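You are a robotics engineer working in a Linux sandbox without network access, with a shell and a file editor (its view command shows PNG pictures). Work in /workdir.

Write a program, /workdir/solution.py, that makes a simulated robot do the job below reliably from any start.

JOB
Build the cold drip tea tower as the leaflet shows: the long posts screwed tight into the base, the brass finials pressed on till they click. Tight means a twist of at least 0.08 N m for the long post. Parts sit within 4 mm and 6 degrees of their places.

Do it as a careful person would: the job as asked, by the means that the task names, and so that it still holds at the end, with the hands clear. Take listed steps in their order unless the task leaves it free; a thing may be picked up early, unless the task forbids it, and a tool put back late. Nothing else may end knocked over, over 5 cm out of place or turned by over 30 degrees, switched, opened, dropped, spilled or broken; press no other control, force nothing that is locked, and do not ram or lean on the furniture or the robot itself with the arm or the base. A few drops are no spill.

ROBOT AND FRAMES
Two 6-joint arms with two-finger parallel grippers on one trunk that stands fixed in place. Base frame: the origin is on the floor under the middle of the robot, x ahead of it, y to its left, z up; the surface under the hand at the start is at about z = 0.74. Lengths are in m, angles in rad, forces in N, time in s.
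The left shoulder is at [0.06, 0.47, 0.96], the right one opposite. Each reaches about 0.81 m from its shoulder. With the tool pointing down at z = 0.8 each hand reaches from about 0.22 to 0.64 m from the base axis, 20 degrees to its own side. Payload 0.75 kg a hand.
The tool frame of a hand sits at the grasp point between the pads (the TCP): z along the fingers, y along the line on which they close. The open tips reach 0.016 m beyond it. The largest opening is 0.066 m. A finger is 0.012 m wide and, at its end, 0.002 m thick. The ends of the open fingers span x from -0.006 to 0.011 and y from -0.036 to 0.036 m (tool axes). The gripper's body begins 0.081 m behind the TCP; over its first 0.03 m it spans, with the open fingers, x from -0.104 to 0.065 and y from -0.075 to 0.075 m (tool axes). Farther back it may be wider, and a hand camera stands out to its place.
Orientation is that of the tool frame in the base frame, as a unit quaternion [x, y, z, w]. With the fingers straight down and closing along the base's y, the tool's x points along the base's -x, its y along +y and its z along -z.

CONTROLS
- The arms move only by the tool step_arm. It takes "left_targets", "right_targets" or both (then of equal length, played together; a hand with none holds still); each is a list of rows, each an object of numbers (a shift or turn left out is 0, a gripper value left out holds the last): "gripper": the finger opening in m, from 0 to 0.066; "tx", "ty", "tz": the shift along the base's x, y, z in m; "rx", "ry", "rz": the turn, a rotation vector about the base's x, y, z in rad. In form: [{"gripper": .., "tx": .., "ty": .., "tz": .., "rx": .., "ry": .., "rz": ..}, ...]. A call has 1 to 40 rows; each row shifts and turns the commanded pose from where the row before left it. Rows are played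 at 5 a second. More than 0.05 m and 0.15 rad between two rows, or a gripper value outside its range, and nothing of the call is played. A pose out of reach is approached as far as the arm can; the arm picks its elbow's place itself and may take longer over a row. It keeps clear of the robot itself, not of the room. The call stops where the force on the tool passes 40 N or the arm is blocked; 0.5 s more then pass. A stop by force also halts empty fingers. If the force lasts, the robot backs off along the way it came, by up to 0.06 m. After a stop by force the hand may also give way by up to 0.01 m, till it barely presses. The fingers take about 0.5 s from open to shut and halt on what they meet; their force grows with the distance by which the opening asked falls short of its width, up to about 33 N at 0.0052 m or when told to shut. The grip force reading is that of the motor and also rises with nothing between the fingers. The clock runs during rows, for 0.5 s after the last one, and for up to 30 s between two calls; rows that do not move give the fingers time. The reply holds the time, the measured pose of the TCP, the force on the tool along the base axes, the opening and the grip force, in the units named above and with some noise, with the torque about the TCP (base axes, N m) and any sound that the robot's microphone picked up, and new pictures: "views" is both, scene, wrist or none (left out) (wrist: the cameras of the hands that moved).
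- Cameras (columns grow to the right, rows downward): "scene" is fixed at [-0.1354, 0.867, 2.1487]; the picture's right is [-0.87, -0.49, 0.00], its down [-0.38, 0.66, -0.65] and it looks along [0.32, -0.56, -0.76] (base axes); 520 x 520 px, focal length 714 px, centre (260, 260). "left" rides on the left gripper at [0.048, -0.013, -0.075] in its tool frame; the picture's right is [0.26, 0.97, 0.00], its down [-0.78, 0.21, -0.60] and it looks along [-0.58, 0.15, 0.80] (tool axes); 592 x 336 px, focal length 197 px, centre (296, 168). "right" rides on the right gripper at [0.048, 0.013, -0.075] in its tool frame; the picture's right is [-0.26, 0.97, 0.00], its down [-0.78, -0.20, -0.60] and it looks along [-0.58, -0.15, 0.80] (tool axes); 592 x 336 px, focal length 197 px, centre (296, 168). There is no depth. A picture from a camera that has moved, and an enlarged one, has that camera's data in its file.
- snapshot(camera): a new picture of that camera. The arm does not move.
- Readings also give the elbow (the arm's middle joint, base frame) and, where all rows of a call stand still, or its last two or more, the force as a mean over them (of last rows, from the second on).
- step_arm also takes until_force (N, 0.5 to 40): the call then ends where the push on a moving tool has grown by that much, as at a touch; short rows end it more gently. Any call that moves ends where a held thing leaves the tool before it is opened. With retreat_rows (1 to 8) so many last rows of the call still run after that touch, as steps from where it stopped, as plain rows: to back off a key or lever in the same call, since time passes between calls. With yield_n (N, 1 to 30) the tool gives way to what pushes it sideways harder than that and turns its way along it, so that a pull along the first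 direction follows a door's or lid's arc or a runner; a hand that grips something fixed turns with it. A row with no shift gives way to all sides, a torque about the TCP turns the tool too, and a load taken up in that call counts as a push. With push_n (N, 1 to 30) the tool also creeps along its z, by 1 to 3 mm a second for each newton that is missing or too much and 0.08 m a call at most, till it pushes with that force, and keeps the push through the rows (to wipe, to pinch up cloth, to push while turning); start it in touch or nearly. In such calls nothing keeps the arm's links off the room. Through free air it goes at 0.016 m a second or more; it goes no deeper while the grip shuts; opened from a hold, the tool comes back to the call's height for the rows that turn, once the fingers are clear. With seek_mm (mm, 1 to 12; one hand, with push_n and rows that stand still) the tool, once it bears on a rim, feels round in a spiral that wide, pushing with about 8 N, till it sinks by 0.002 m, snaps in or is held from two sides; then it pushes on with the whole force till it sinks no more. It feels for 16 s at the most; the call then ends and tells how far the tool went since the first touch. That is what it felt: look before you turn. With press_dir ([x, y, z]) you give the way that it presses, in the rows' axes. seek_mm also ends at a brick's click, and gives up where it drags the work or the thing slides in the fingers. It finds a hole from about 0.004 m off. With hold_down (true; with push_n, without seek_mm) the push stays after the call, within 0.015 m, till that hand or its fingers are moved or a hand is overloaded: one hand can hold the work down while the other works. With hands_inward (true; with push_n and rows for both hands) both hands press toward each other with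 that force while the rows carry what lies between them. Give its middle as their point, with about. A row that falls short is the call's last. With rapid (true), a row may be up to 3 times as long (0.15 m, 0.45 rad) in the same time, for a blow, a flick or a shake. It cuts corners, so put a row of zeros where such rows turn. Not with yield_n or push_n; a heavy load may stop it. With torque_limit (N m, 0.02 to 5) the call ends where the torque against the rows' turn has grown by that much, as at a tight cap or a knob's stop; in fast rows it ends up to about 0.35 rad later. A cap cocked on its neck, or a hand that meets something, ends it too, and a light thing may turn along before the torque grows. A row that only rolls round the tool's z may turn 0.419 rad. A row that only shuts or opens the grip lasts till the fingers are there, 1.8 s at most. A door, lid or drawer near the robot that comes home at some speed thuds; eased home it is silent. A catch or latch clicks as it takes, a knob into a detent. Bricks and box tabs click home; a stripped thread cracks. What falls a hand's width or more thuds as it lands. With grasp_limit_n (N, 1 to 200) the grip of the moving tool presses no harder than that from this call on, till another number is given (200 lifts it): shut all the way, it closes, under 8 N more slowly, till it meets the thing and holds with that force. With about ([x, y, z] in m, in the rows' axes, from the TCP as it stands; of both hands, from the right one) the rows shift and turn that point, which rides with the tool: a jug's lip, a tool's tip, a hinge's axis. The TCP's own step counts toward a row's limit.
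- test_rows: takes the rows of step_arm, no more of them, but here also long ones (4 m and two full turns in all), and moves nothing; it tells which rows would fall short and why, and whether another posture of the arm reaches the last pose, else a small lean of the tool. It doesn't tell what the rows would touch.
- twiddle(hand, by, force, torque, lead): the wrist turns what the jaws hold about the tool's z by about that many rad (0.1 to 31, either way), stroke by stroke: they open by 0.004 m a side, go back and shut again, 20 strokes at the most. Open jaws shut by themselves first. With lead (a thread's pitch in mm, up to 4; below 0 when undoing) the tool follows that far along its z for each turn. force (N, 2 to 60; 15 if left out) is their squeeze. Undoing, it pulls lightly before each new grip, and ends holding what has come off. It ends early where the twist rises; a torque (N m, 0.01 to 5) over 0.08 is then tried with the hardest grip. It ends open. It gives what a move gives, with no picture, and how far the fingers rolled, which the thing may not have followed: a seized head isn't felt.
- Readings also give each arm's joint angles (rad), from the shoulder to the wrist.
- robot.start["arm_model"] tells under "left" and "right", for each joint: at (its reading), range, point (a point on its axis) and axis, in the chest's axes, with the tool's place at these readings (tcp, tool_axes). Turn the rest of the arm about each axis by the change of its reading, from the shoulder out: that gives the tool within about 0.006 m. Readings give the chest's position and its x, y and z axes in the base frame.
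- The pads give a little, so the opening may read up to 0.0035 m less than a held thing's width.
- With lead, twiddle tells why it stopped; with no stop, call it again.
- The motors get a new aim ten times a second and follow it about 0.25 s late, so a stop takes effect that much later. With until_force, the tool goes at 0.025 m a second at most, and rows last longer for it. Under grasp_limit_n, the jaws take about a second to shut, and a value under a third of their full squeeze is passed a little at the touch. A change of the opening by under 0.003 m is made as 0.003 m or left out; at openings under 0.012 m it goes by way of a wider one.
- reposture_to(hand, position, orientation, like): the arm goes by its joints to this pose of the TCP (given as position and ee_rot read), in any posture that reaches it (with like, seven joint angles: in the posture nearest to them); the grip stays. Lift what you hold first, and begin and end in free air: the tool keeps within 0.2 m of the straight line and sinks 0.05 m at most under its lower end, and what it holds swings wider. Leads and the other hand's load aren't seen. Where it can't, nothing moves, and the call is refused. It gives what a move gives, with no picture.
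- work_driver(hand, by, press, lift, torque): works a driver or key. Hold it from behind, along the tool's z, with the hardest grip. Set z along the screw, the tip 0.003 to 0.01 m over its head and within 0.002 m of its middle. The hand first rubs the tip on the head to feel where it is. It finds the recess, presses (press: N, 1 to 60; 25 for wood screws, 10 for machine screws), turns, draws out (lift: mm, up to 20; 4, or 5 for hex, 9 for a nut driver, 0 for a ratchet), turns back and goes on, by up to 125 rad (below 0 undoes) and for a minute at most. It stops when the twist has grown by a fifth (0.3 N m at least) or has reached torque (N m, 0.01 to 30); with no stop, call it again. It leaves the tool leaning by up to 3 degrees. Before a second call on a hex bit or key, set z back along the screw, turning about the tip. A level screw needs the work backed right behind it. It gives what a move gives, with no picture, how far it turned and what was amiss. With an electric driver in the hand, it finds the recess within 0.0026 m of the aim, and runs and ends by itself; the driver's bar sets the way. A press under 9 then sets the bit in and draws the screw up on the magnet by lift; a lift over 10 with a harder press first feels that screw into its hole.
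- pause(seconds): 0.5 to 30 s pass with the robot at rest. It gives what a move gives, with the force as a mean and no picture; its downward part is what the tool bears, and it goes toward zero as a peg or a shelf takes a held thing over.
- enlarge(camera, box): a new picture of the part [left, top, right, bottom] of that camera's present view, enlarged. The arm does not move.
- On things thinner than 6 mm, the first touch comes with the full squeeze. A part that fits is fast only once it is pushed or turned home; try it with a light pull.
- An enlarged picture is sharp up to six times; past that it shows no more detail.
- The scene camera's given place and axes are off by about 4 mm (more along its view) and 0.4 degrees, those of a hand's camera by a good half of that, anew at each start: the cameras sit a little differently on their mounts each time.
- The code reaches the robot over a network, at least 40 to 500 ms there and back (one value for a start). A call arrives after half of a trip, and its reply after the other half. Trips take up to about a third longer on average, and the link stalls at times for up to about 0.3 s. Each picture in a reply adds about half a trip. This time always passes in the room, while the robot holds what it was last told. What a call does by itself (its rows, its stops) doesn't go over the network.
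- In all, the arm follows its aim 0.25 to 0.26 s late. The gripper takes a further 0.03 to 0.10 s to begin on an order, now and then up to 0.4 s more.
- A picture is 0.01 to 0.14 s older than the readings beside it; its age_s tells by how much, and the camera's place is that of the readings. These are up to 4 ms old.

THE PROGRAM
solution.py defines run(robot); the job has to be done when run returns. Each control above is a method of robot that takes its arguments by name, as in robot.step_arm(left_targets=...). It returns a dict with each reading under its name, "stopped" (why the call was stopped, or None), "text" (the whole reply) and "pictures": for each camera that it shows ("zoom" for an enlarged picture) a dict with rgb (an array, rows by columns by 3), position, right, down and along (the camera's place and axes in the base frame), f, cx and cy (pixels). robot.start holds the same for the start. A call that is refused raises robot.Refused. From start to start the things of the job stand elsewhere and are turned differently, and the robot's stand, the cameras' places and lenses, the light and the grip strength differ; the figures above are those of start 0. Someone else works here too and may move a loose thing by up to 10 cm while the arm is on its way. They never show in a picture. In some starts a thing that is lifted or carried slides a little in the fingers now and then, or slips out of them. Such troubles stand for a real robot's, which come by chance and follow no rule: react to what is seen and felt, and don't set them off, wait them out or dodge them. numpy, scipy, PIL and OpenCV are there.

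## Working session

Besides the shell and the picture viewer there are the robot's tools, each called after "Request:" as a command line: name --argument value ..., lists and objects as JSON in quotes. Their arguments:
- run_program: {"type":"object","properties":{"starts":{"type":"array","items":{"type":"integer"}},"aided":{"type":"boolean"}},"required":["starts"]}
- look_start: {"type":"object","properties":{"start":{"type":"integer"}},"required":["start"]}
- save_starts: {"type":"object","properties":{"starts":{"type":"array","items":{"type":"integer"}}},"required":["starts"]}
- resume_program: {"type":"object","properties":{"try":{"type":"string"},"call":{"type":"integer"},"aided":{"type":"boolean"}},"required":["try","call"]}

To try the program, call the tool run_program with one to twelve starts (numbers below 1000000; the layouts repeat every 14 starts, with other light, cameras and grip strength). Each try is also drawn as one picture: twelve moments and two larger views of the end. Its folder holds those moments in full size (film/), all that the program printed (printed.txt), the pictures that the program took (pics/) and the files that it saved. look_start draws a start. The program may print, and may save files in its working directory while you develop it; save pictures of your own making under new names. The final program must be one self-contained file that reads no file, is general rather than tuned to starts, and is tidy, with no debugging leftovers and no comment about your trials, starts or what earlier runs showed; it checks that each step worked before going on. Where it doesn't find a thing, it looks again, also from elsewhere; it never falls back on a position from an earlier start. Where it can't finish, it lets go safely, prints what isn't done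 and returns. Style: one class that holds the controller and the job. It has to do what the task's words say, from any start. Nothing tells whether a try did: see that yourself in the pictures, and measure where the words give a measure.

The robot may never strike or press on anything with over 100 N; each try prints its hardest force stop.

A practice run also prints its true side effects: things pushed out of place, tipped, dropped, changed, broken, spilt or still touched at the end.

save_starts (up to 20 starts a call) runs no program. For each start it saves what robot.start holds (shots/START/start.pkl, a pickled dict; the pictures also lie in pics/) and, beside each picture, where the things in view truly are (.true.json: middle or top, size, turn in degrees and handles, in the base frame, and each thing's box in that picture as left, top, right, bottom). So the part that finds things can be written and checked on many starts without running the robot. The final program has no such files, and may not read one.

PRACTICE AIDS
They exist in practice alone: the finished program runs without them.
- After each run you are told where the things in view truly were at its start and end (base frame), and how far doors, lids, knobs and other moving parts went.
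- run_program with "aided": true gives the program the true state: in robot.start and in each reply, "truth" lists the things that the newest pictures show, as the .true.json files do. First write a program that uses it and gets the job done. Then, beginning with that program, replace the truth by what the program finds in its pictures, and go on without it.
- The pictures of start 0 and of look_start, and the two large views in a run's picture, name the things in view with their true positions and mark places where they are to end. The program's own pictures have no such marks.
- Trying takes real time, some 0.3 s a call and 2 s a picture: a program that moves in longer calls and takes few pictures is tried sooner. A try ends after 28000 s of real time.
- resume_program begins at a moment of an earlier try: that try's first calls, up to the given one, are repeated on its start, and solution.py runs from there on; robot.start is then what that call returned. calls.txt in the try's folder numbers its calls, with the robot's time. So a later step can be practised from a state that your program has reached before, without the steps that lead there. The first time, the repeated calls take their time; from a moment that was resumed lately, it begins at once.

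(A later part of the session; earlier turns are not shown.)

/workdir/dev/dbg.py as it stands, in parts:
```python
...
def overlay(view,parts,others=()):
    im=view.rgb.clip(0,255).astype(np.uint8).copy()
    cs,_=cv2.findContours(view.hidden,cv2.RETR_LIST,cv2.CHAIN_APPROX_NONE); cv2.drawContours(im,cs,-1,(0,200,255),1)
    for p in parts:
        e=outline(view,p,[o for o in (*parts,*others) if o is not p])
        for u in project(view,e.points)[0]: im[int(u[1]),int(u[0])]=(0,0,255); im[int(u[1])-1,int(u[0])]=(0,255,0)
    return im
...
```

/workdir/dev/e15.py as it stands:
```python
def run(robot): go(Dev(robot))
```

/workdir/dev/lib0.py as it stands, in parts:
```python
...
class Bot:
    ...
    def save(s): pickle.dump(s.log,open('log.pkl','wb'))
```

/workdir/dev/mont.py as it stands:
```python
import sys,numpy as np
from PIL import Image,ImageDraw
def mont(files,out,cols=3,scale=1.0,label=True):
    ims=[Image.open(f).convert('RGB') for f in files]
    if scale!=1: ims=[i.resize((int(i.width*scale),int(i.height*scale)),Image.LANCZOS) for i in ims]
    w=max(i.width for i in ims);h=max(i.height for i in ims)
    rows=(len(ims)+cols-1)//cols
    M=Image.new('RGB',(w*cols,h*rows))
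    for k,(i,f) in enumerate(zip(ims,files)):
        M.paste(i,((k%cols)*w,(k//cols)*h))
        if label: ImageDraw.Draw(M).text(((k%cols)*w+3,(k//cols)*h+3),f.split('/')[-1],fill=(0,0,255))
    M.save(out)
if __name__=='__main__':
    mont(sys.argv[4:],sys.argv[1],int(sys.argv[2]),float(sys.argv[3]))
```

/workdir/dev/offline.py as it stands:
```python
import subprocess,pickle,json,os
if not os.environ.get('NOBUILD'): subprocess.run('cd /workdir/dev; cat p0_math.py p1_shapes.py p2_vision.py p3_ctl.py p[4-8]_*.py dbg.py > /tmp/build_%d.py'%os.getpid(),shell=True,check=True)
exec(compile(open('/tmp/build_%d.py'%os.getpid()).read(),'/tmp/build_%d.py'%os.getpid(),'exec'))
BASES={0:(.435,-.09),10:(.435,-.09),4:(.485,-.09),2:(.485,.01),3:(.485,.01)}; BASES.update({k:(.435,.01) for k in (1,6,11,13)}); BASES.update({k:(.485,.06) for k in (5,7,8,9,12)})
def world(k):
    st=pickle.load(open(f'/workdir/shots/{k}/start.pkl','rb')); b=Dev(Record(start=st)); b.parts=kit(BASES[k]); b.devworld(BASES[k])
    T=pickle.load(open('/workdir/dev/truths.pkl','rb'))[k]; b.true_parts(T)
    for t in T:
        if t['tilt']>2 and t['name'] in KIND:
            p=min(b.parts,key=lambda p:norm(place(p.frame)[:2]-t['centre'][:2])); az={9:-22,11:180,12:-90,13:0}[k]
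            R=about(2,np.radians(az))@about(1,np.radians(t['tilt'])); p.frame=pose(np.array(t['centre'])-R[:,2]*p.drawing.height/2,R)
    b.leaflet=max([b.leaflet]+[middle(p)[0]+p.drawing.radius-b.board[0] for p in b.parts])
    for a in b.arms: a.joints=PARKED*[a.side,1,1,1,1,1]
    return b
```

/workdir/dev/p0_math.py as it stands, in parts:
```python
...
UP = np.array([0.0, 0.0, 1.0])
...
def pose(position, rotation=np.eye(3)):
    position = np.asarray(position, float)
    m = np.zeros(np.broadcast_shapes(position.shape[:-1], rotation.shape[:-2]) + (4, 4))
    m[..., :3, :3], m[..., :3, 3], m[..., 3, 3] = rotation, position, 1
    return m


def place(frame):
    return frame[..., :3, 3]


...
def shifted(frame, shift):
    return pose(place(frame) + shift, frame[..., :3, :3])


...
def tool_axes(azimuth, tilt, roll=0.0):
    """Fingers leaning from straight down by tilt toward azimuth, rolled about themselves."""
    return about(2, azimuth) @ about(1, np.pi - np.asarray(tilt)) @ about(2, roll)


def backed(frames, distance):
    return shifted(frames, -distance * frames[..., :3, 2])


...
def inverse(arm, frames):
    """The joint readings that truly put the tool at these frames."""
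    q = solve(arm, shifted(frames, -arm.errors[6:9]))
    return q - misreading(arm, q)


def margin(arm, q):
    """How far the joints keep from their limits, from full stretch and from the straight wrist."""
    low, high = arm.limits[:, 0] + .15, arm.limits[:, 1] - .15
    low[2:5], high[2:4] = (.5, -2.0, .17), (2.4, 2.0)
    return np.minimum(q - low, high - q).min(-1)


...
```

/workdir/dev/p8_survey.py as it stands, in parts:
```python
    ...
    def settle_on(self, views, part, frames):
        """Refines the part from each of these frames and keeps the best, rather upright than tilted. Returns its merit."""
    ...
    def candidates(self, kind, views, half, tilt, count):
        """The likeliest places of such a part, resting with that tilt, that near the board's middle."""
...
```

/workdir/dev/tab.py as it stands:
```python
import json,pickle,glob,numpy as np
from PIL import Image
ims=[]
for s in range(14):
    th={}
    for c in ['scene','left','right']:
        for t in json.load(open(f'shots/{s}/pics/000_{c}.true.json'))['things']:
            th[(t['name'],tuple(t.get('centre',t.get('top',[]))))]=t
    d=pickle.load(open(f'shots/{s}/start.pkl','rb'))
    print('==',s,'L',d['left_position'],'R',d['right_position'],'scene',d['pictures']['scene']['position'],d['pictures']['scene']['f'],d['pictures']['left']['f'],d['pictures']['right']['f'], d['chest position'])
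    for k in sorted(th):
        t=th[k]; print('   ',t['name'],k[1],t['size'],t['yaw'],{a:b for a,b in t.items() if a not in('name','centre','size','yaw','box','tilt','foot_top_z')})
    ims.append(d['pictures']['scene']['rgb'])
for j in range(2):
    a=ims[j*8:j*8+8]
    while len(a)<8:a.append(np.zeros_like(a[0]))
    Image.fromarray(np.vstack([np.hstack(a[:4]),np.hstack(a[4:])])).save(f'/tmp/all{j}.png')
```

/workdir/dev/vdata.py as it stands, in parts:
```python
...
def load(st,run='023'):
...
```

```bash
cd /workdir/dev; export OMP_NUM_THREADS=1; (timeout 900 python3 -u t_grasp.py 7 8 9 10 11 12 13 > /tmp/g1.txt 2>&1 &); ls ../runs/023_start*/V.pkl; cat > /tmp/t.py <<'E'
exec(open('/workdir/dev/vdata.py').read())
for st in ('23','25'):
    b,scene,views=load(st)
    pr=b.candidates('base',[scene],(.2,.4),0,4)
    for p in pr: print(st,place(p.frame)*1e3,b.settle_on([scene],p,[p.frame]),p.seen,p.match)
    Image.fromarray(overlay(scene,pr[:1])).save('/tmp/o%s.png'%st)
E
python3 /tmp/t.py; python3 mont.py /tmp/m.png 2 .8 /tmp/o23.png /tmp/o25.png; cd ..; python3 dev/tab.py
```

```text
../runs/023_start14/V.pkl
../runs/023_start16/V.pkl
../runs/023_start18/V.pkl
../runs/023_start19/V.pkl
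../runs/023_start22/V.pkl
../runs/023_start23/V.pkl
../runs/023_start25/V.pkl
../runs/023_start27/V.pkl
23 [586. 356. 750.] 0.17406143344709898 273 0.18681318681318682
23 [402. 260. 750.] 0.1826086956521739 210 0.2
23 [ 402. -336.  750.] 0.13194444444444445 268 0.1417910447761194
23 [ 622. -372.  750.] 0.1482758620689655 270 0.15925925925925927
25 [514. 320. 750.] 0.22866894197952217 273 0.2454212454212454
25 [550. -12. 750.] 0.13380281690140844 122 0.1557377049180328
25 [286. 292. 750.] 0.07971014492753623 118 0.09322033898305085
25 [ 542. -312.  750.] 0.1261682242990654 194 0.13917525773195877
== 0 L [0.3331, 0.1189, 1.0463] R [0.3457, -0.2351, 1.0613] scene [-0.1354  0.867   2.1487] 714.3 196.7 196.7 [-0.0001, -0.0, 0.9601]
    brass finial (0.287, -0.035, 0.763) [0.024, 0.024, 0.026] 145.0 {}
    brass finial (0.406, 0.268, 0.763) [0.024, 0.024, 0.026] -88.0 {}
    brass finial (0.473, 0.082, 0.763) [0.024, 0.024, 0.026] -36.0 {}
    globe lid (0.595, 0.084, 0.765) [0.052, 0.052, 0.031] 177.0 {}
    leaf glass (0.328, -0.265, 0.786) [0.065, 0.063, 0.072] -173.0 {}
    long post (0.565, -0.38, 0.836) [0.019, 0.019, 0.158] 90.0 {}
    long post (0.565, -0.31, 0.836) [0.019, 0.019, 0.158] 90.0 {}
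    long post (0.565, -0.24, 0.836) [0.019, 0.019, 0.158] 90.0 {}
    ring shelf (0.34, 0.115, 0.767) [0.163, 0.164, 0.01] -90.0 {}
    ring shelf (0.52, 0.215, 0.767) [0.163, 0.164, 0.01] -90.0 {}
    short post (0.47, -0.38, 0.802) [0.019, 0.019, 0.105] -90.0 {}
    short post (0.47, -0.31, 0.802) [0.019, 0.019, 0.105] -90.0 {}
    short post (0.47, -0.24, 0.802) [0.019, 0.019, 0.105] -90.0 {}
    tea flask (0.469, -0.464, 0.795) [0.08, 0.08, 0.09] -35.0 {}
    tower base (0.435, -0.09, 0.761) [0.163, 0.164, 0.022] -90.0 {}
    water globe (0.35, -0.44, 0.817) [0.092, 0.09, 0.126] -90.0 {}
== 1 L [0.3861, 0.1567, 0.9642] R [0.3214, -0.7223, 1.0613] scene [0.1988 0.5084 1.6864] 447.9 196.7 196.7 [0.0001, -0.0001, 0.9599]
    brass finial (0.406, 0.335, 0.763) [0.024, 0.024, 0.026] 83.0 {}
    brass finial (0.456, 0.199, 0.763) [0.024, 0.024, 0.026] 82.0 {}
    brass finial (0.514, 0.15, 0.763) [0.024, 0.024, 0.026] -148.0 {}
    drip tower board (0.435, 0.01, 0.765) [0.82, 0.37, 0.05] -90.0 {}
    leaf glass (0.485, -0.367, 0.786) [0.065, 0.063, 0.072] -18.0 {}
    long post (0.565, -0.28, 0.836) [0.019, 0.019, 0.158] 90.0 {}
    long post (0.565, -0.21, 0.836) [0.019, 0.019, 0.158] 90.0 {}
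    long post (0.565, -0.14, 0.836) [0.019, 0.019, 0.158] 90.0 {}
    ring shelf (0.34, 0.215, 0.767) [0.163, 0.164, 0.01] -90.0 {}
    ring shelf (0.52, 0.315, 0.767) [0.163, 0.164, 0.01] -90.0 {}
    short post (0.47, -0.28, 0.802) [0.019, 0.019, 0.105] -90.0 {}
    short post (0.47, -0.21, 0.802) [0.019, 0.019, 0.105] -90.0 {}
    short post (0.47, -0.14, 0.802) [0.019, 0.019, 0.105] -90.0 {}
    tea flask (0.32, -0.198, 0.795) [0.08, 0.08, 0.09] 7.0 {}
    tower base (0.435, 0.01, 0.761) [0.163, 0.164, 0.022] -90.0 {}
    water globe (0.35, -0.34, 0.817) [0.092, 0.09, 0.126] -90.0 {}
== 2 L [0.3414, 0.0929, 1.011] R [0.3168, -0.1563, 1.0649] scene [ 0.107  -0.8697  1.8114] 699.8 196.7 196.7 [-0.0001, -0.0, 0.9599]
    brass finial (0.35, 0.053, 0.763) [0.024, 0.024, 0.026] 49.0 {}
    brass finial (0.51, 0.148, 0.763) [0.024, 0.024, 0.026] -174.0 {}
    brass finial (0.666, 0.165, 0.763) [0.024, 0.024, 0.026] 161.0 {}
    globe lid (0.625, -0.03, 0.765) [0.052, 0.052, 0.031] -90.0 {}
    leaf glass (0.517, -0.36, 0.786) [0.065, 0.063, 0.072] 86.0 {}
    long post (0.615, -0.28, 0.836) [0.019, 0.019, 0.158] 90.0 {}
    long post (0.615, -0.21, 0.836) [0.019, 0.019, 0.158] 90.0 {}
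    long post (0.615, -0.14, 0.836) [0.019, 0.019, 0.158] 90.0 {}
    ring shelf (0.39, 0.215, 0.767) [0.163, 0.164, 0.01] -90.0 {}
    ring shelf (0.57, 0.315, 0.767) [0.163, 0.164, 0.01] -90.0 {}
    short post (0.52, -0.28, 0.802) [0.019, 0.019, 0.105] -90.0 {}
    short post (0.52, -0.21, 0.802) [0.019, 0.019, 0.105] -90.0 {}
    short post (0.52, -0.14, 0.802) [0.019, 0.019, 0.105] -90.0 {}
    tea flask (0.358, -0.16, 0.795) [0.08, 0.08, 0.09] -166.0 {}
    tower base (0.485, 0.01, 0.761) [0.163, 0.164, 0.022] -90.0 {}
    water globe (0.344, -0.413, 0.803) [0.092, 0.09, 0.126] -109.0 {}
== 3 L [0.3396, 0.0959, 0.984] R [0.3619, -0.209, 1.0519] scene [-0.0485  0.8243  2.2611] 714.3 196.7 196.7 [0.0001, -0.0001, 0.96]
    brass finial (0.369, 0.089, 0.763) [0.024, 0.024, 0.026] -168.0 {}
    brass finial (0.443, 0.329, 0.763) [0.024, 0.024, 0.026] 5.0 {}
    brass finial (0.549, 0.145, 0.763) [0.024, 0.024, 0.026] 26.0 {}
    globe lid (0.625, -0.03, 0.765) [0.052, 0.052, 0.031] -90.0 {}
    leaf glass (0.583, -0.387, 0.786) [0.065, 0.063, 0.072] 34.0 {}
    long post (0.615, -0.28, 0.836) [0.019, 0.019, 0.158] 90.0 {}
    long post (0.615, -0.21, 0.836) [0.019, 0.019, 0.158] 90.0 {}
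    long post (0.615, -0.14, 0.836) [0.019, 0.019, 0.158] 90.0 {}
    ring shelf (0.39, 0.215, 0.767) [0.163, 0.164, 0.01] -90.0 {}
    ring shelf (0.57, 0.315, 0.767) [0.163, 0.164, 0.01] -90.0 {}
    short post (0.52, -0.28, 0.802) [0.019, 0.019, 0.105] -90.0 {}
    short post (0.52, -0.21, 0.802) [0.019, 0.019, 0.105] -90.0 {}
    short post (0.52, -0.14, 0.802) [0.019, 0.019, 0.105] -90.0 {}
    tea flask (0.335, -0.013, 0.795) [0.08, 0.08, 0.09] -65.0 {}
    tower base (0.485, 0.01, 0.761) [0.163, 0.164, 0.022] -90.0 {}
    water globe (0.423, -0.21, 0.813) [0.092, 0.09, 0.126] -170.0 {}
== 4 L [0.3505, 0.0407, 0.9944] R [0.387, -0.3037, 0.9991] scene [0.2836 0.5169 1.5384] 509.8 196.7 196.7 [-0.0001, 0.0, 0.96]
    brass finial (0.359, -0.019, 0.763) [0.024, 0.024, 0.026] 45.0 {}
    brass finial (0.656, -0.34, 0.763) [0.024, 0.024, 0.026] 95.0 {}
    brass finial (0.656, 0.104, 0.763) [0.024, 0.024, 0.026] -57.0 {}
    globe lid (0.538, 0.078, 0.765) [0.052, 0.052, 0.031] -56.0 {}
    leaf glass (0.44, -0.354, 0.786) [0.065, 0.063, 0.072] 24.0 {}
    long post (0.615, -0.38, 0.836) [0.019, 0.019, 0.158] 90.0 {}
    long post (0.615, -0.31, 0.836) [0.019, 0.019, 0.158] 90.0 {}
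    long post (0.615, -0.24, 0.836) [0.019, 0.019, 0.158] 90.0 {}
    ring shelf (0.39, 0.115, 0.767) [0.163, 0.164, 0.01] -90.0 {}
    ring shelf (0.57, 0.215, 0.767) [0.163, 0.164, 0.01] -90.0 {}
    short post (0.52, -0.38, 0.802) [0.019, 0.019, 0.105] -90.0 {}
    short post (0.52, -0.31, 0.802) [0.019, 0.019, 0.105] -90.0 {}
    short post (0.52, -0.24, 0.802) [0.019, 0.019, 0.105] -90.0 {}
    tea flask (0.335, -0.141, 0.795) [0.08, 0.08, 0.09] 163.0 {}
    tower base (0.485, -0.09, 0.761) [0.163, 0.164, 0.022] -90.0 {}
    water globe (0.328, -0.466, 0.813) [0.092, 0.09, 0.126] 81.0 {}
== 5 L [0.2677, 0.112, 1.0662] R [0.3261, -0.1362, 1.0488] scene [0.3165 0.6579 1.5494] 497.6 196.7 196.7 [-0.0, -0.0, 0.9599]
    brass finial (0.502, 0.23, 0.763) [0.024, 0.024, 0.026] 72.0 {}
    brass finial (0.574, 0.247, 0.763) [0.024, 0.024, 0.026] -56.0 {}
    brass finial (0.664, 0.212, 0.763) [0.024, 0.024, 0.026] 111.0 {}
    globe lid (0.35, -0.067, 0.765) [0.052, 0.052, 0.031] -142.0 {}
    leaf glass (0.514, -0.321, 0.786) [0.065, 0.063, 0.072] -82.0 {}
    long post (0.615, -0.23, 0.836) [0.019, 0.019, 0.158] 90.0 {}
    long post (0.615, -0.16, 0.836) [0.019, 0.019, 0.158] 90.0 {}
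    long post (0.615, -0.09, 0.836) [0.019, 0.019, 0.158] 90.0 {}
    ring shelf (0.39, 0.265, 0.767) [0.163, 0.164, 0.01] -90.0 {}
    ring shelf (0.57, 0.365, 0.767) [0.163, 0.164, 0.01] -90.0 {}
    short post (0.52, -0.23, 0.802) [0.019, 0.019, 0.105] -90.0 {}
    short post (0.52, -0.16, 0.802) [0.019, 0.019, 0.105] -90.0 {}
    short post (0.52, -0.09, 0.802) [0.019, 0.019, 0.105] -90.0 {}
    tea flask (0.33, 0.047, 0.795) [0.08, 0.08, 0.09] -110.0 {}
    tower base (0.485, 0.06, 0.761) [0.163, 0.164, 0.022] -90.0 {}
    water globe (0.379, -0.169, 0.813) [0.092, 0.09, 0.126] -97.0 {}
== 6 L [0.3358, 0.111, 1.0326] R [0.3025, -0.7384, 0.9944] scene [ 0.0458 -0.6378  1.7819] 612.0 196.7 196.7 [-0.0, 0.0001, 0.9598]
    brass finial (0.58, 0.055, 0.763) [0.024, 0.024, 0.026] 90.0 {}
    brass finial (0.58, 0.115, 0.763) [0.024, 0.024, 0.026] 90.0 {}
    brass finial (0.585, 0.163, 0.763) [0.024, 0.024, 0.026] 53.0 {}
    globe lid (0.513, 0.175, 0.765) [0.052, 0.052, 0.031] 132.0 {}
    leaf glass (0.479, -0.359, 0.786) [0.065, 0.063, 0.072] 92.0 {}
    long post (0.565, -0.28, 0.836) [0.019, 0.019, 0.158] 90.0 {}
    long post (0.565, -0.21, 0.836) [0.019, 0.019, 0.158] 90.0 {}
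    long post (0.565, -0.14, 0.836) [0.019, 0.019, 0.158] 90.0 {}
    ring shelf (0.34, 0.215, 0.767) [0.163, 0.164, 0.01] -90.0 {}
    ring shelf (0.52, 0.315, 0.767) [0.163, 0.164, 0.01] -90.0 {}
    short post (0.47, -0.28, 0.802) [0.019, 0.019, 0.105] -90.0 {}
    short post (0.47, -0.21, 0.802) [0.019, 0.019, 0.105] -90.0 {}
    short post (0.47, -0.14, 0.802) [0.019, 0.019, 0.105] -90.0 {}
    tea flask (0.298, -0.155, 0.795) [0.08, 0.08, 0.09] -57.0 {}
    water globe (0.285, -0.414, 0.803) [0.092, 0.09, 0.126] 63.0 {}
    wiper cage (0.47, -0.8, 0.775) [0.108, 0.108, 0.07] -90.0 {}
== 7 L [0.3414, 0.2418, 1.0288] R [0.3546, -0.678, 0.9539] scene [ 0.1984 -0.8339  1.6695] 672.9 196.7 196.7 [-0.0001, 0.0001, 0.96]
    brass finial (0.554, 0.22, 0.763) [0.024, 0.024, 0.026] -157.0 {}
    brass finial (0.606, 0.253, 0.763) [0.024, 0.024, 0.026] -97.0 {}
    brass finial (0.63, 0.165, 0.763) [0.024, 0.024, 0.026] 90.0 {}
    globe lid (0.625, 0.02, 0.765) [0.052, 0.052, 0.031] -90.0 {}
    leaf glass (0.311, 0.079, 0.786) [0.065, 0.063, 0.072] 178.0 {}
    long post (0.615, -0.23, 0.836) [0.019, 0.019, 0.158] 90.0 {}
    long post (0.615, -0.16, 0.836) [0.019, 0.019, 0.158] 90.0 {}
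    long post (0.615, -0.09, 0.836) [0.019, 0.019, 0.158] 90.0 {}
    ring shelf (0.39, 0.265, 0.767) [0.163, 0.164, 0.01] -90.0 {}
    ring shelf (0.57, 0.365, 0.767) [0.163, 0.164, 0.01] -90.0 {}
    short post (0.52, -0.23, 0.802) [0.019, 0.019, 0.105] -90.0 {}
    short post (0.52, -0.16, 0.802) [0.019, 0.019, 0.105] -90.0 {}
    short post (0.52, -0.09, 0.802) [0.019, 0.019, 0.105] -90.0 {}
    tea flask (0.38, -0.09, 0.795) [0.08, 0.08, 0.09] -90.0 {}
    water globe (0.452, -0.357, 0.803) [0.092, 0.09, 0.126] -178.0 {}
    wiper cage (0.52, -0.75, 0.775) [0.108, 0.108, 0.07] -90.0 {}
== 8 L [0.3094, 0.1722, 1.0834] R [0.3242, -0.1408, 1.0522] scene [0.3608 0.6815 1.5375] 489.6 196.7 196.7 [-0.0001, -0.0001, 0.9602]
    brass finial (0.511, 0.219, 0.763) [0.024, 0.024, 0.026] -163.0 {}
    brass finial (0.569, 0.256, 0.763) [0.024, 0.024, 0.026] 7.0 {}
    brass finial (0.601, 0.203, 0.763) [0.024, 0.024, 0.026] -120.0 {}
    globe lid (0.625, 0.02, 0.765) [0.052, 0.052, 0.031] -90.0 {}
    leaf glass (0.529, -0.316, 0.786) [0.065, 0.063, 0.072] -101.0 {}
    long post (0.615, -0.23, 0.836) [0.019, 0.019, 0.158] 90.0 {}
    long post (0.615, -0.16, 0.836) [0.019, 0.019, 0.158] 90.0 {}
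    long post (0.615, -0.09, 0.836) [0.019, 0.019, 0.158] 90.0 {}
    ring shelf (0.39, 0.265, 0.767) [0.163, 0.164, 0.01] -90.0 {}
    ring shelf (0.57, 0.365, 0.767) [0.163, 0.164, 0.01] -90.0 {}
    short post (0.52, -0.23, 0.802) [0.019, 0.019, 0.105] -90.0 {}
    short post (0.52, -0.16, 0.802) [0.019, 0.019, 0.105] -90.0 {}
    short post (0.52, -0.09, 0.802) [0.019, 0.019, 0.105] -90.0 {}
    tea flask (0.336, 0.004, 0.795) [0.08, 0.08, 0.09] -177.0 {}
    tower base (0.485, 0.06, 0.761) [0.163, 0.164, 0.022] -90.0 {}
    water globe (0.432, -0.198, 0.813) [0.092, 0.09, 0.126] -91.0 {}
== 9 L [0.3177, 0.1556, 1.0515] R [0.4245, -0.7562, 1.008] scene [ 0.0337 -0.7624  1.683 ] 714.3 196.7 196.7 [-0.0, 0.0001, 0.9603]
    brass finial (0.454, 0.423, 0.763) [0.024, 0.024, 0.026] 55.0 {}
    brass finial (0.63, 0.105, 0.763) [0.024, 0.024, 0.026] 90.0 {}
    brass finial (0.701, 0.207, 0.751) [0.024, 0.024, 0.026] -125.0 {}
    globe lid (0.321, 0.043, 0.765) [0.052, 0.052, 0.031] -4.0 {}
    leaf glass (0.595, -0.328, 0.786) [0.065, 0.063, 0.072] -42.0 {}
    long post (0.615, -0.23, 0.836) [0.019, 0.019, 0.158] 90.0 {}
    long post (0.615, -0.16, 0.836) [0.019, 0.019, 0.158] 90.0 {}
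    long post (0.615, -0.09, 0.836) [0.019, 0.019, 0.158] 90.0 {}
    ring shelf (0.39, 0.265, 0.767) [0.163, 0.164, 0.01] -90.0 {}
    ring shelf (0.57, 0.365, 0.767) [0.163, 0.164, 0.01] -90.0 {}
    short post (0.52, -0.23, 0.802) [0.019, 0.019, 0.105] -90.0 {}
    short post (0.52, -0.16, 0.802) [0.019, 0.019, 0.105] -90.0 {}
    short post (0.52, -0.09, 0.802) [0.019, 0.019, 0.105] -90.0 {}
    tea flask (0.32, -0.16, 0.795) [0.08, 0.08, 0.09] 176.0 {}
    water globe (0.45, -0.341, 0.813) [0.092, 0.09, 0.126] -163.0 {}
    wiper cage (0.52, -0.75, 0.775) [0.108, 0.108, 0.07] -90.0 {}
== 10 L [0.2882, 0.0154, 1.0521] R [0.4043, -0.3432, 1.0074] scene [0.1874 0.5814 1.4417] 536.6 196.7 196.7 [0.0001, -0.0001, 0.9598]
    brass finial (0.384, 0.264, 0.763) [0.024, 0.024, 0.026] 22.0 {}
    brass finial (0.463, 0.086, 0.763) [0.024, 0.024, 0.026] -17.0 {}
    brass finial (0.505, 0.089, 0.763) [0.024, 0.024, 0.026] 6.0 {}
    globe lid (0.277, -0.158, 0.765) [0.052, 0.052, 0.031] -95.0 {}
    leaf glass (0.534, -0.491, 0.786) [0.065, 0.063, 0.072] 83.0 {}
    long post (0.565, -0.38, 0.836) [0.019, 0.019, 0.158] 90.0 {}
    long post (0.565, -0.31, 0.836) [0.019, 0.019, 0.158] 90.0 {}
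    long post (0.565, -0.24, 0.836) [0.019, 0.019, 0.158] 90.0 {}
    ring shelf (0.34, 0.115, 0.767) [0.163, 0.164, 0.01] -90.0 {}
    ring shelf (0.52, 0.215, 0.767) [0.163, 0.164, 0.01] -90.0 {}
    short post (0.47, -0.38, 0.802) [0.019, 0.019, 0.105] -90.0 {}
    short post (0.47, -0.31, 0.802) [0.019, 0.019, 0.105] -90.0 {}
    short post (0.47, -0.24, 0.802) [0.019, 0.019, 0.105] -90.0 {}
    tea flask (0.33, -0.24, 0.795) [0.08, 0.08, 0.09] -90.0 {}
    tower base (0.435, -0.09, 0.761) [0.163, 0.164, 0.022] -90.0 {}
    water globe (0.347, -0.352, 0.813) [0.092, 0.09, 0.126] 107.0 {}
== 11 L [0.3269, 0.1358, 1.044] R [0.3227, -0.1454, 1.0586] scene [ 0.0165 -0.9799  1.6851] 714.3 196.7 196.7 [0.0, 0.0001, 0.9598]
    brass finial (0.493, 0.153, 0.763) [0.024, 0.024, 0.026] -19.0 {}
    brass finial (0.58, 0.055, 0.763) [0.024, 0.024, 0.026] 90.0 {}
    brass finial (0.671, 0.176, 0.753) [0.024, 0.024, 0.026] -21.0 {}
    globe lid (0.575, -0.03, 0.765) [0.052, 0.052, 0.031] -90.0 {}
    leaf glass (0.27, 0.006, 0.786) [0.065, 0.063, 0.072] -51.0 {}
    long post (0.565, -0.28, 0.836) [0.019, 0.019, 0.158] 90.0 {}
    long post (0.565, -0.21, 0.836) [0.019, 0.019, 0.158] 90.0 {}
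    long post (0.565, -0.14, 0.836) [0.019, 0.019, 0.158] 90.0 {}
    ring shelf (0.34, 0.215, 0.767) [0.163, 0.164, 0.01] -90.0 {}
    ring shelf (0.52, 0.315, 0.767) [0.163, 0.164, 0.01] -90.0 {}
    short post (0.47, -0.28, 0.802) [0.019, 0.019, 0.105] -90.0 {}
    short post (0.47, -0.21, 0.802) [0.019, 0.019, 0.105] -90.0 {}
    short post (0.47, -0.14, 0.802) [0.019, 0.019, 0.105] -90.0 {}
    tea flask (0.282, -0.123, 0.795) [0.08, 0.08, 0.09] 114.0 {}
    tower base (0.435, 0.01, 0.761) [0.163, 0.164, 0.022] -90.0 {}
    water globe (0.295, -0.384, 0.813) [0.092, 0.09, 0.126] -46.0 {}
== 12 L [0.3024, 0.1846, 1.0723] R [0.3358, -0.7034, 0.9854] scene [0.0678 0.3951 1.764 ] 509.7 196.7 196.7 [-0.0, -0.0001, 0.9601]
    brass finial (0.504, 0.248, 0.763) [0.024, 0.024, 0.026] -64.0 {}
    brass finial (0.566, 0.19, 0.763) [0.024, 0.024, 0.026] 99.0 {}
    brass finial (0.665, 0.208, 0.763) [0.024, 0.024, 0.026] 23.0 {}
    globe lid (0.309, 0.021, 0.765) [0.052, 0.052, 0.031] 110.0 {}
    leaf glass (0.395, -0.222, 0.786) [0.065, 0.063, 0.072] 52.0 {}
    long post (0.615, -0.23, 0.836) [0.019, 0.019, 0.158] 90.0 {}
    long post (0.615, -0.16, 0.836) [0.019, 0.019, 0.158] 90.0 {}
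    long post (0.615, -0.09, 0.836) [0.019, 0.019, 0.158] 90.0 {}
    ring shelf (0.39, 0.265, 0.767) [0.163, 0.164, 0.01] -90.0 {}
    ring shelf (0.57, 0.365, 0.767) [0.163, 0.164, 0.01] -90.0 {}
    short post (0.52, -0.23, 0.802) [0.019, 0.019, 0.105] -90.0 {}
    short post (0.52, -0.16, 0.802) [0.019, 0.019, 0.105] -90.0 {}
    short post (0.52, -0.09, 0.802) [0.019, 0.019, 0.105] -90.0 {}
    tea flask (0.48, -0.365, 0.793) [0.08, 0.08, 0.09] -138.0 {}
    water globe (0.605, -0.317, 0.813) [0.092, 0.09, 0.126] -85.0 {}
    wiper cage (0.52, -0.75, 0.775) [0.108, 0.108, 0.07] -90.0 {}
== 13 L [0.2707, 0.1036, 1.0789] R [0.4624, -0.2952, 0.9923] scene [0.1211 0.6858 1.9228] 681.5 196.7 196.7 [-0.0002, -0.0, 0.96]
    brass finial (0.324, -0.023, 0.763) [0.024, 0.024, 0.026] -136.0 {}
    brass finial (0.58, 0.115, 0.763) [0.024, 0.024, 0.026] 90.0 {}
    brass finial (0.618, 0.183, 0.763) [0.024, 0.024, 0.026] -7.0 {}
    globe lid (0.497, 0.181, 0.765) [0.052, 0.052, 0.031] -90.0 {}
    leaf glass (0.641, -0.351, 0.781) [0.065, 0.063, 0.072] -121.0 {}
    long post (0.565, -0.28, 0.836) [0.019, 0.019, 0.158] 90.0 {}
    long post (0.565, -0.21, 0.836) [0.019, 0.019, 0.158] 90.0 {}
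    long post (0.565, -0.14, 0.836) [0.019, 0.019, 0.158] 90.0 {}
    ring shelf (0.34, 0.215, 0.767) [0.163, 0.164, 0.01] -90.0 {}
    ring shelf (0.52, 0.315, 0.767) [0.163, 0.164, 0.01] -90.0 {}
    short post (0.47, -0.28, 0.802) [0.019, 0.019, 0.105] -90.0 {}
    short post (0.47, -0.21, 0.802) [0.019, 0.019, 0.105] -90.0 {}
    short post (0.47, -0.14, 0.802) [0.019, 0.019, 0.105] -90.0 {}
    tea flask (0.29, -0.184, 0.795) [0.08, 0.08, 0.09] 18.0 {}
    tower base (0.435, 0.01, 0.761) [0.163, 0.164, 0.022] -90.0 {}
    water globe (0.448, -0.391, 0.813) [0.092, 0.09, 0.126] -139.0 {}
```

View /tmp/m.png

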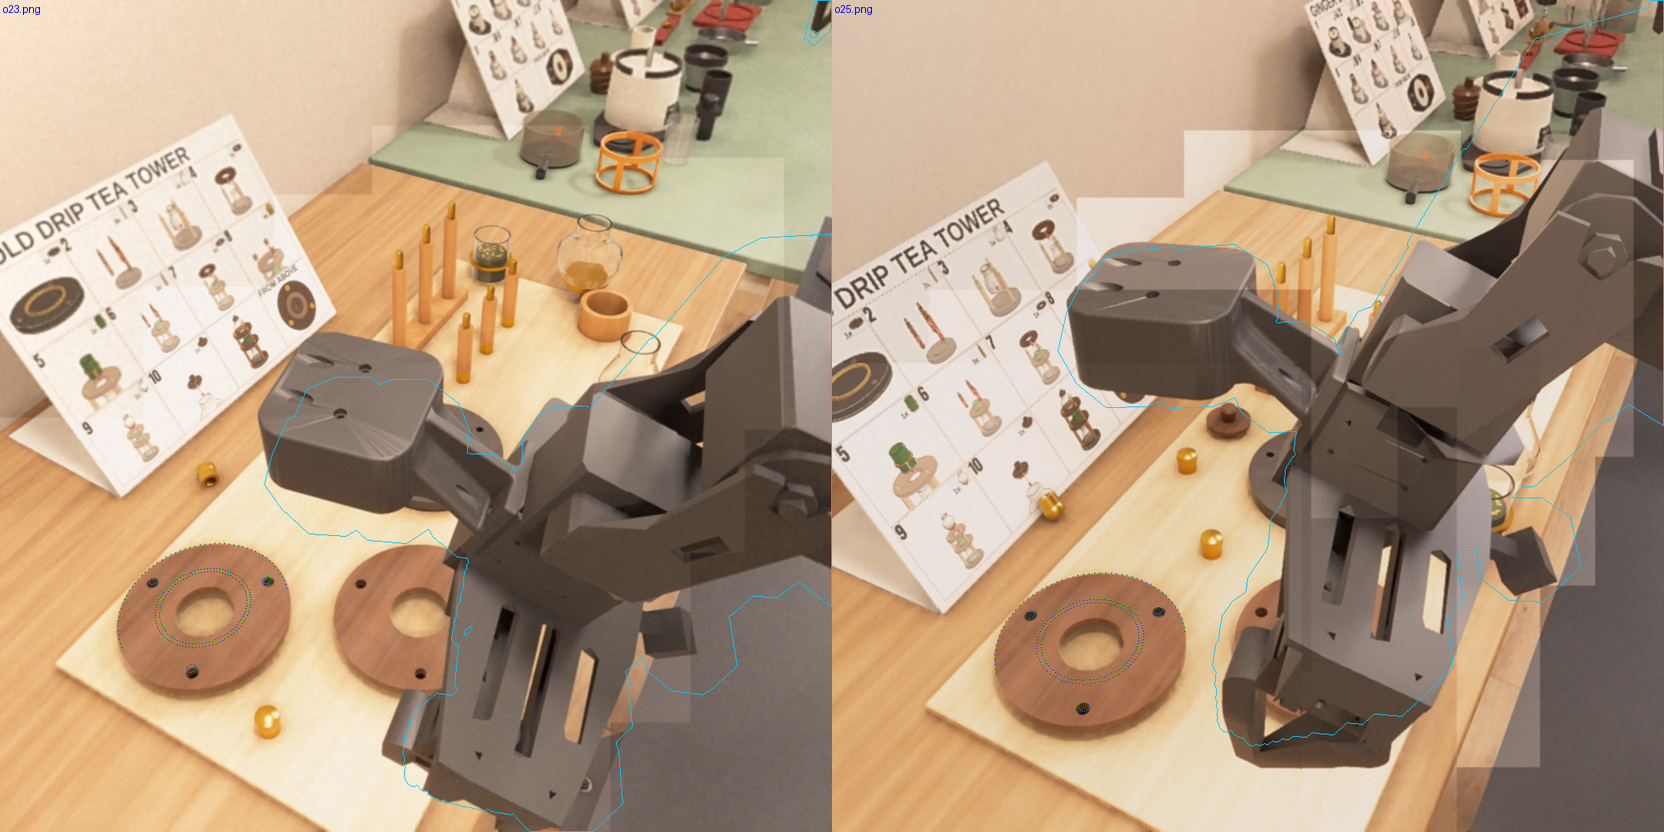

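```bash
cd /workdir/dev; export OMP_NUM_THREADS=1; cat > /tmp/t.py <<'E'
exec(open('/workdir/dev/offline.py').read())
np.set_printoptions(precision=2)
b=world(2); a=b.right; print(a.upper,a.fore,a.hand,a.limits.T)
for az in (30,40,50,60,70):
  for t in (.7,.8,.9,1.0,1.1,1.2,1.3):
    T=pose([.625,-.03,.7755],tool_axes(np.radians(az),t)); T=backed(T,.01)
    q=inverse(a,np.array([T,backed(T,.05),shifted(T,.045*UP)])); print(az,t,q[0],margin(a,q))
E
python3 /tmp/t.py; cut -c1-200 /tmp/g1.txt
```

```text
[0.06 0.   0.3 ] 0.2999524962389878 0.19964511013295566 [[-3.05 -1.82  0.03 -3.05 -1.83 -3.05]
 [ 3.05  1.22  3.11  3.05  2.2   3.05]]
30 0.7 [ 0.69  1.14  0.74 -0.2   0.57  0.3 ] [-0.07  0.15  0.  ]
30 0.8 [ 0.7   1.09  0.9  -0.35  0.38  0.44] [-0.02  0.13  0.06]
30 0.9 [ 0.7   1.07  1.01 -0.69  0.22  0.79] [ 0.   -0.    0.09]
30 1.0 [ 0.71  1.06  1.09 -1.59  0.15  1.69] [-0.02 -0.14 -0.  ]
30 1.1 [ 0.71  1.07  1.14 -2.35  0.23  2.45] [-0.35 -0.56 -0.13]
30 1.2 [ 0.71  1.09  1.18 -2.63  0.37  2.73] [-0.63 -0.72 -0.54]
30 1.3 [ 0.72  1.13  1.19 -2.75  0.5   2.85] [-0.75 -0.8  -0.71]
40 0.7 [ 0.65  1.14  0.76  0.06  0.54 -0.08] [-0.06  0.15  0.01]
40 0.8 [ 0.65  1.09  0.91  0.1   0.34 -0.13] [-0.02  0.09  0.07]
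40 0.9 [ 0.65  1.06  1.02  0.24  0.16 -0.26] [-0.01 -0.1   0.06]
40 1.0 [ 0.65  1.06  1.1   1.98  0.04 -2.01] [-0.13 -0.8  -0.11]
40 1.1 [ 0.65  1.07  1.16  2.9   0.19 -2.93] [-0.9  -0.98 -0.78]
40 1.2 [ 0.65  1.09  1.19  3.    0.34 -3.03] [-1.   -1.03 -0.97]
40 1.3 [ 0.65  1.12  1.21  3.04  0.49 -3.06] [-1.04 -1.05 -1.02]
50 0.7 [ 0.61  1.16  0.72  0.3   0.6  -0.45] [-0.09  0.14 -0.01]
50 0.8 [ 0.61  1.11  0.87  0.48  0.42 -0.63] [-0.03  0.17  0.05]
50 0.9 [ 0.6   1.08  0.98  0.84  0.29 -0.99] [-0.01  0.08  0.08]
50 1.0 [ 0.59  1.07  1.06  1.49  0.23 -1.64] [-0.    0.1   0.08]
50 1.1 [ 0.59  1.08  1.12  2.08  0.29 -2.23] [-0.08 -0.31  0.09]
50 1.2 [ 0.58  1.1   1.15  2.39  0.4  -2.54] [-0.39 -0.51 -0.29]
50 1.3 [ 0.58  1.14  1.17  2.55  0.53 -2.7 ] [-0.55 -0.62 -0.5 ]
60 0.7 [ 0.58  1.22  0.6   0.45  0.74 -0.72] [-0.15  0.09 -0.07]
60 0.8 [ 0.56  1.16  0.77  0.66  0.58 -0.93] [-0.08  0.13  0.  ]
60 0.9 [ 0.55  1.13  0.89  0.95  0.47 -1.22] [-0.06  0.14  0.03]
60 1.0 [ 0.54  1.12  0.97  1.32  0.43 -1.58] [-0.05  0.14  0.05]
60 1.1 [ 0.53  1.13  1.02  1.67  0.46 -1.94] [-0.06  0.12  0.05]
60 1.2 [ 0.53  1.15  1.05  1.95  0.52 -2.21] [-0.08 -0.08  0.03]
60 1.3 [ 0.52  1.18  1.06  2.14  0.61 -2.39] [-0.14 -0.23 -0.08]
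70 0.7 [ 0.54  1.41  0.2   0.5   1.01 -0.83] [-0.34  0.   -0.3 ]
70 0.8 [ 0.53  1.26  0.57  0.71  0.79 -1.07] [-0.18  0.05 -0.1 ]
70 0.9 [ 0.51  1.21  0.71  0.93  0.69 -1.29] [-0.14  0.06 -0.05]
70 1.0 [ 0.5   1.2   0.8   1.18  0.65 -1.54] [-0.13  0.06 -0.03]
70 1.1 [ 0.49  1.21  0.85  1.42  0.65 -1.77] [-0.14  0.04 -0.03]
70 1.2 [ 0.48  1.23  0.88  1.63  0.69 -1.97] [-0.16  0.01 -0.05]
70 1.3 [ 0.47  1.26  0.89  1.81  0.75 -2.13] [-0.19 -0.03 -0.07]
== start 7 [485.  60. 750.]
long post   r c1.8 tilt 0.80>0.80 az 20>50 | turn l c17.1 sweep 40 tilt 1.05 h 85 bear [-90.8 -19.9  23. ] tilt 0.80 cpu 21.3
long post   r c0.8 tilt 0.80>0.80 az 60>60 | turn l c6.4 sweep 120 tilt 0.64 h 112 bear [ 38.6 -68.2  23.4] tilt 0.64 cpu 8.2
```

```bash
cd /workdir; cat /tmp/g1.txt | cut -c1-220 | tail -120; ps aux | grep python | head; wc -l dev/p*.py dev/dbg.py dev/e15.py; free -m
```

```text
== start 7 [485.  60. 750.]
long post   r c1.8 tilt 0.80>0.80 az 20>50 | turn l c17.1 sweep 40 tilt 1.05 h 85 bear [-90.8 -19.9  23. ] tilt 0.80 cpu 21.3
long post   r c0.8 tilt 0.80>0.80 az 60>60 | turn l c6.4 sweep 120 tilt 0.64 h 112 bear [ 38.6 -68.2  23.4] tilt 0.64 cpu 8.2
long post   r c0.5 tilt 0.56>0.56 az 30>50 | turn r c5.3 sweep 120 tilt 0.64 h 75 bear [48.2 88.1 22.2] tilt 0.96 cpu 4.8
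lid        no way is found to bring the lid to its place pick inf put 1.4 cpu 0.4
== start 8 [485.  60. 750.]
agent     3377  0.0  0.0   7696  3288 ?        S    16:24   0:00 timeout 900 python3 -u t_grasp.py 7 8 9 10 11 12 13
agent     3432  0.0  0.0   4320  2672 ?        S    16:25   0:00 grep python
   261 dev/p0_math.py
   139 dev/p1_shapes.py
   322 dev/p2_vision.py
   184 dev/p3_ctl.py
   142 dev/p4_plan.py
   130 dev/p5_grasp.py
   318 dev/p6_carry.py
   114 dev/p7_job.py
   244 dev/p8_survey.py
    61 dev/pnp.py
   123 dev/dbg.py
     1 dev/e15.py
  2039 total
               total        used        free      shared  buff/cache   available
Mem:            3984         463        3293          13         453        3521
Swap:              0           0           0
```

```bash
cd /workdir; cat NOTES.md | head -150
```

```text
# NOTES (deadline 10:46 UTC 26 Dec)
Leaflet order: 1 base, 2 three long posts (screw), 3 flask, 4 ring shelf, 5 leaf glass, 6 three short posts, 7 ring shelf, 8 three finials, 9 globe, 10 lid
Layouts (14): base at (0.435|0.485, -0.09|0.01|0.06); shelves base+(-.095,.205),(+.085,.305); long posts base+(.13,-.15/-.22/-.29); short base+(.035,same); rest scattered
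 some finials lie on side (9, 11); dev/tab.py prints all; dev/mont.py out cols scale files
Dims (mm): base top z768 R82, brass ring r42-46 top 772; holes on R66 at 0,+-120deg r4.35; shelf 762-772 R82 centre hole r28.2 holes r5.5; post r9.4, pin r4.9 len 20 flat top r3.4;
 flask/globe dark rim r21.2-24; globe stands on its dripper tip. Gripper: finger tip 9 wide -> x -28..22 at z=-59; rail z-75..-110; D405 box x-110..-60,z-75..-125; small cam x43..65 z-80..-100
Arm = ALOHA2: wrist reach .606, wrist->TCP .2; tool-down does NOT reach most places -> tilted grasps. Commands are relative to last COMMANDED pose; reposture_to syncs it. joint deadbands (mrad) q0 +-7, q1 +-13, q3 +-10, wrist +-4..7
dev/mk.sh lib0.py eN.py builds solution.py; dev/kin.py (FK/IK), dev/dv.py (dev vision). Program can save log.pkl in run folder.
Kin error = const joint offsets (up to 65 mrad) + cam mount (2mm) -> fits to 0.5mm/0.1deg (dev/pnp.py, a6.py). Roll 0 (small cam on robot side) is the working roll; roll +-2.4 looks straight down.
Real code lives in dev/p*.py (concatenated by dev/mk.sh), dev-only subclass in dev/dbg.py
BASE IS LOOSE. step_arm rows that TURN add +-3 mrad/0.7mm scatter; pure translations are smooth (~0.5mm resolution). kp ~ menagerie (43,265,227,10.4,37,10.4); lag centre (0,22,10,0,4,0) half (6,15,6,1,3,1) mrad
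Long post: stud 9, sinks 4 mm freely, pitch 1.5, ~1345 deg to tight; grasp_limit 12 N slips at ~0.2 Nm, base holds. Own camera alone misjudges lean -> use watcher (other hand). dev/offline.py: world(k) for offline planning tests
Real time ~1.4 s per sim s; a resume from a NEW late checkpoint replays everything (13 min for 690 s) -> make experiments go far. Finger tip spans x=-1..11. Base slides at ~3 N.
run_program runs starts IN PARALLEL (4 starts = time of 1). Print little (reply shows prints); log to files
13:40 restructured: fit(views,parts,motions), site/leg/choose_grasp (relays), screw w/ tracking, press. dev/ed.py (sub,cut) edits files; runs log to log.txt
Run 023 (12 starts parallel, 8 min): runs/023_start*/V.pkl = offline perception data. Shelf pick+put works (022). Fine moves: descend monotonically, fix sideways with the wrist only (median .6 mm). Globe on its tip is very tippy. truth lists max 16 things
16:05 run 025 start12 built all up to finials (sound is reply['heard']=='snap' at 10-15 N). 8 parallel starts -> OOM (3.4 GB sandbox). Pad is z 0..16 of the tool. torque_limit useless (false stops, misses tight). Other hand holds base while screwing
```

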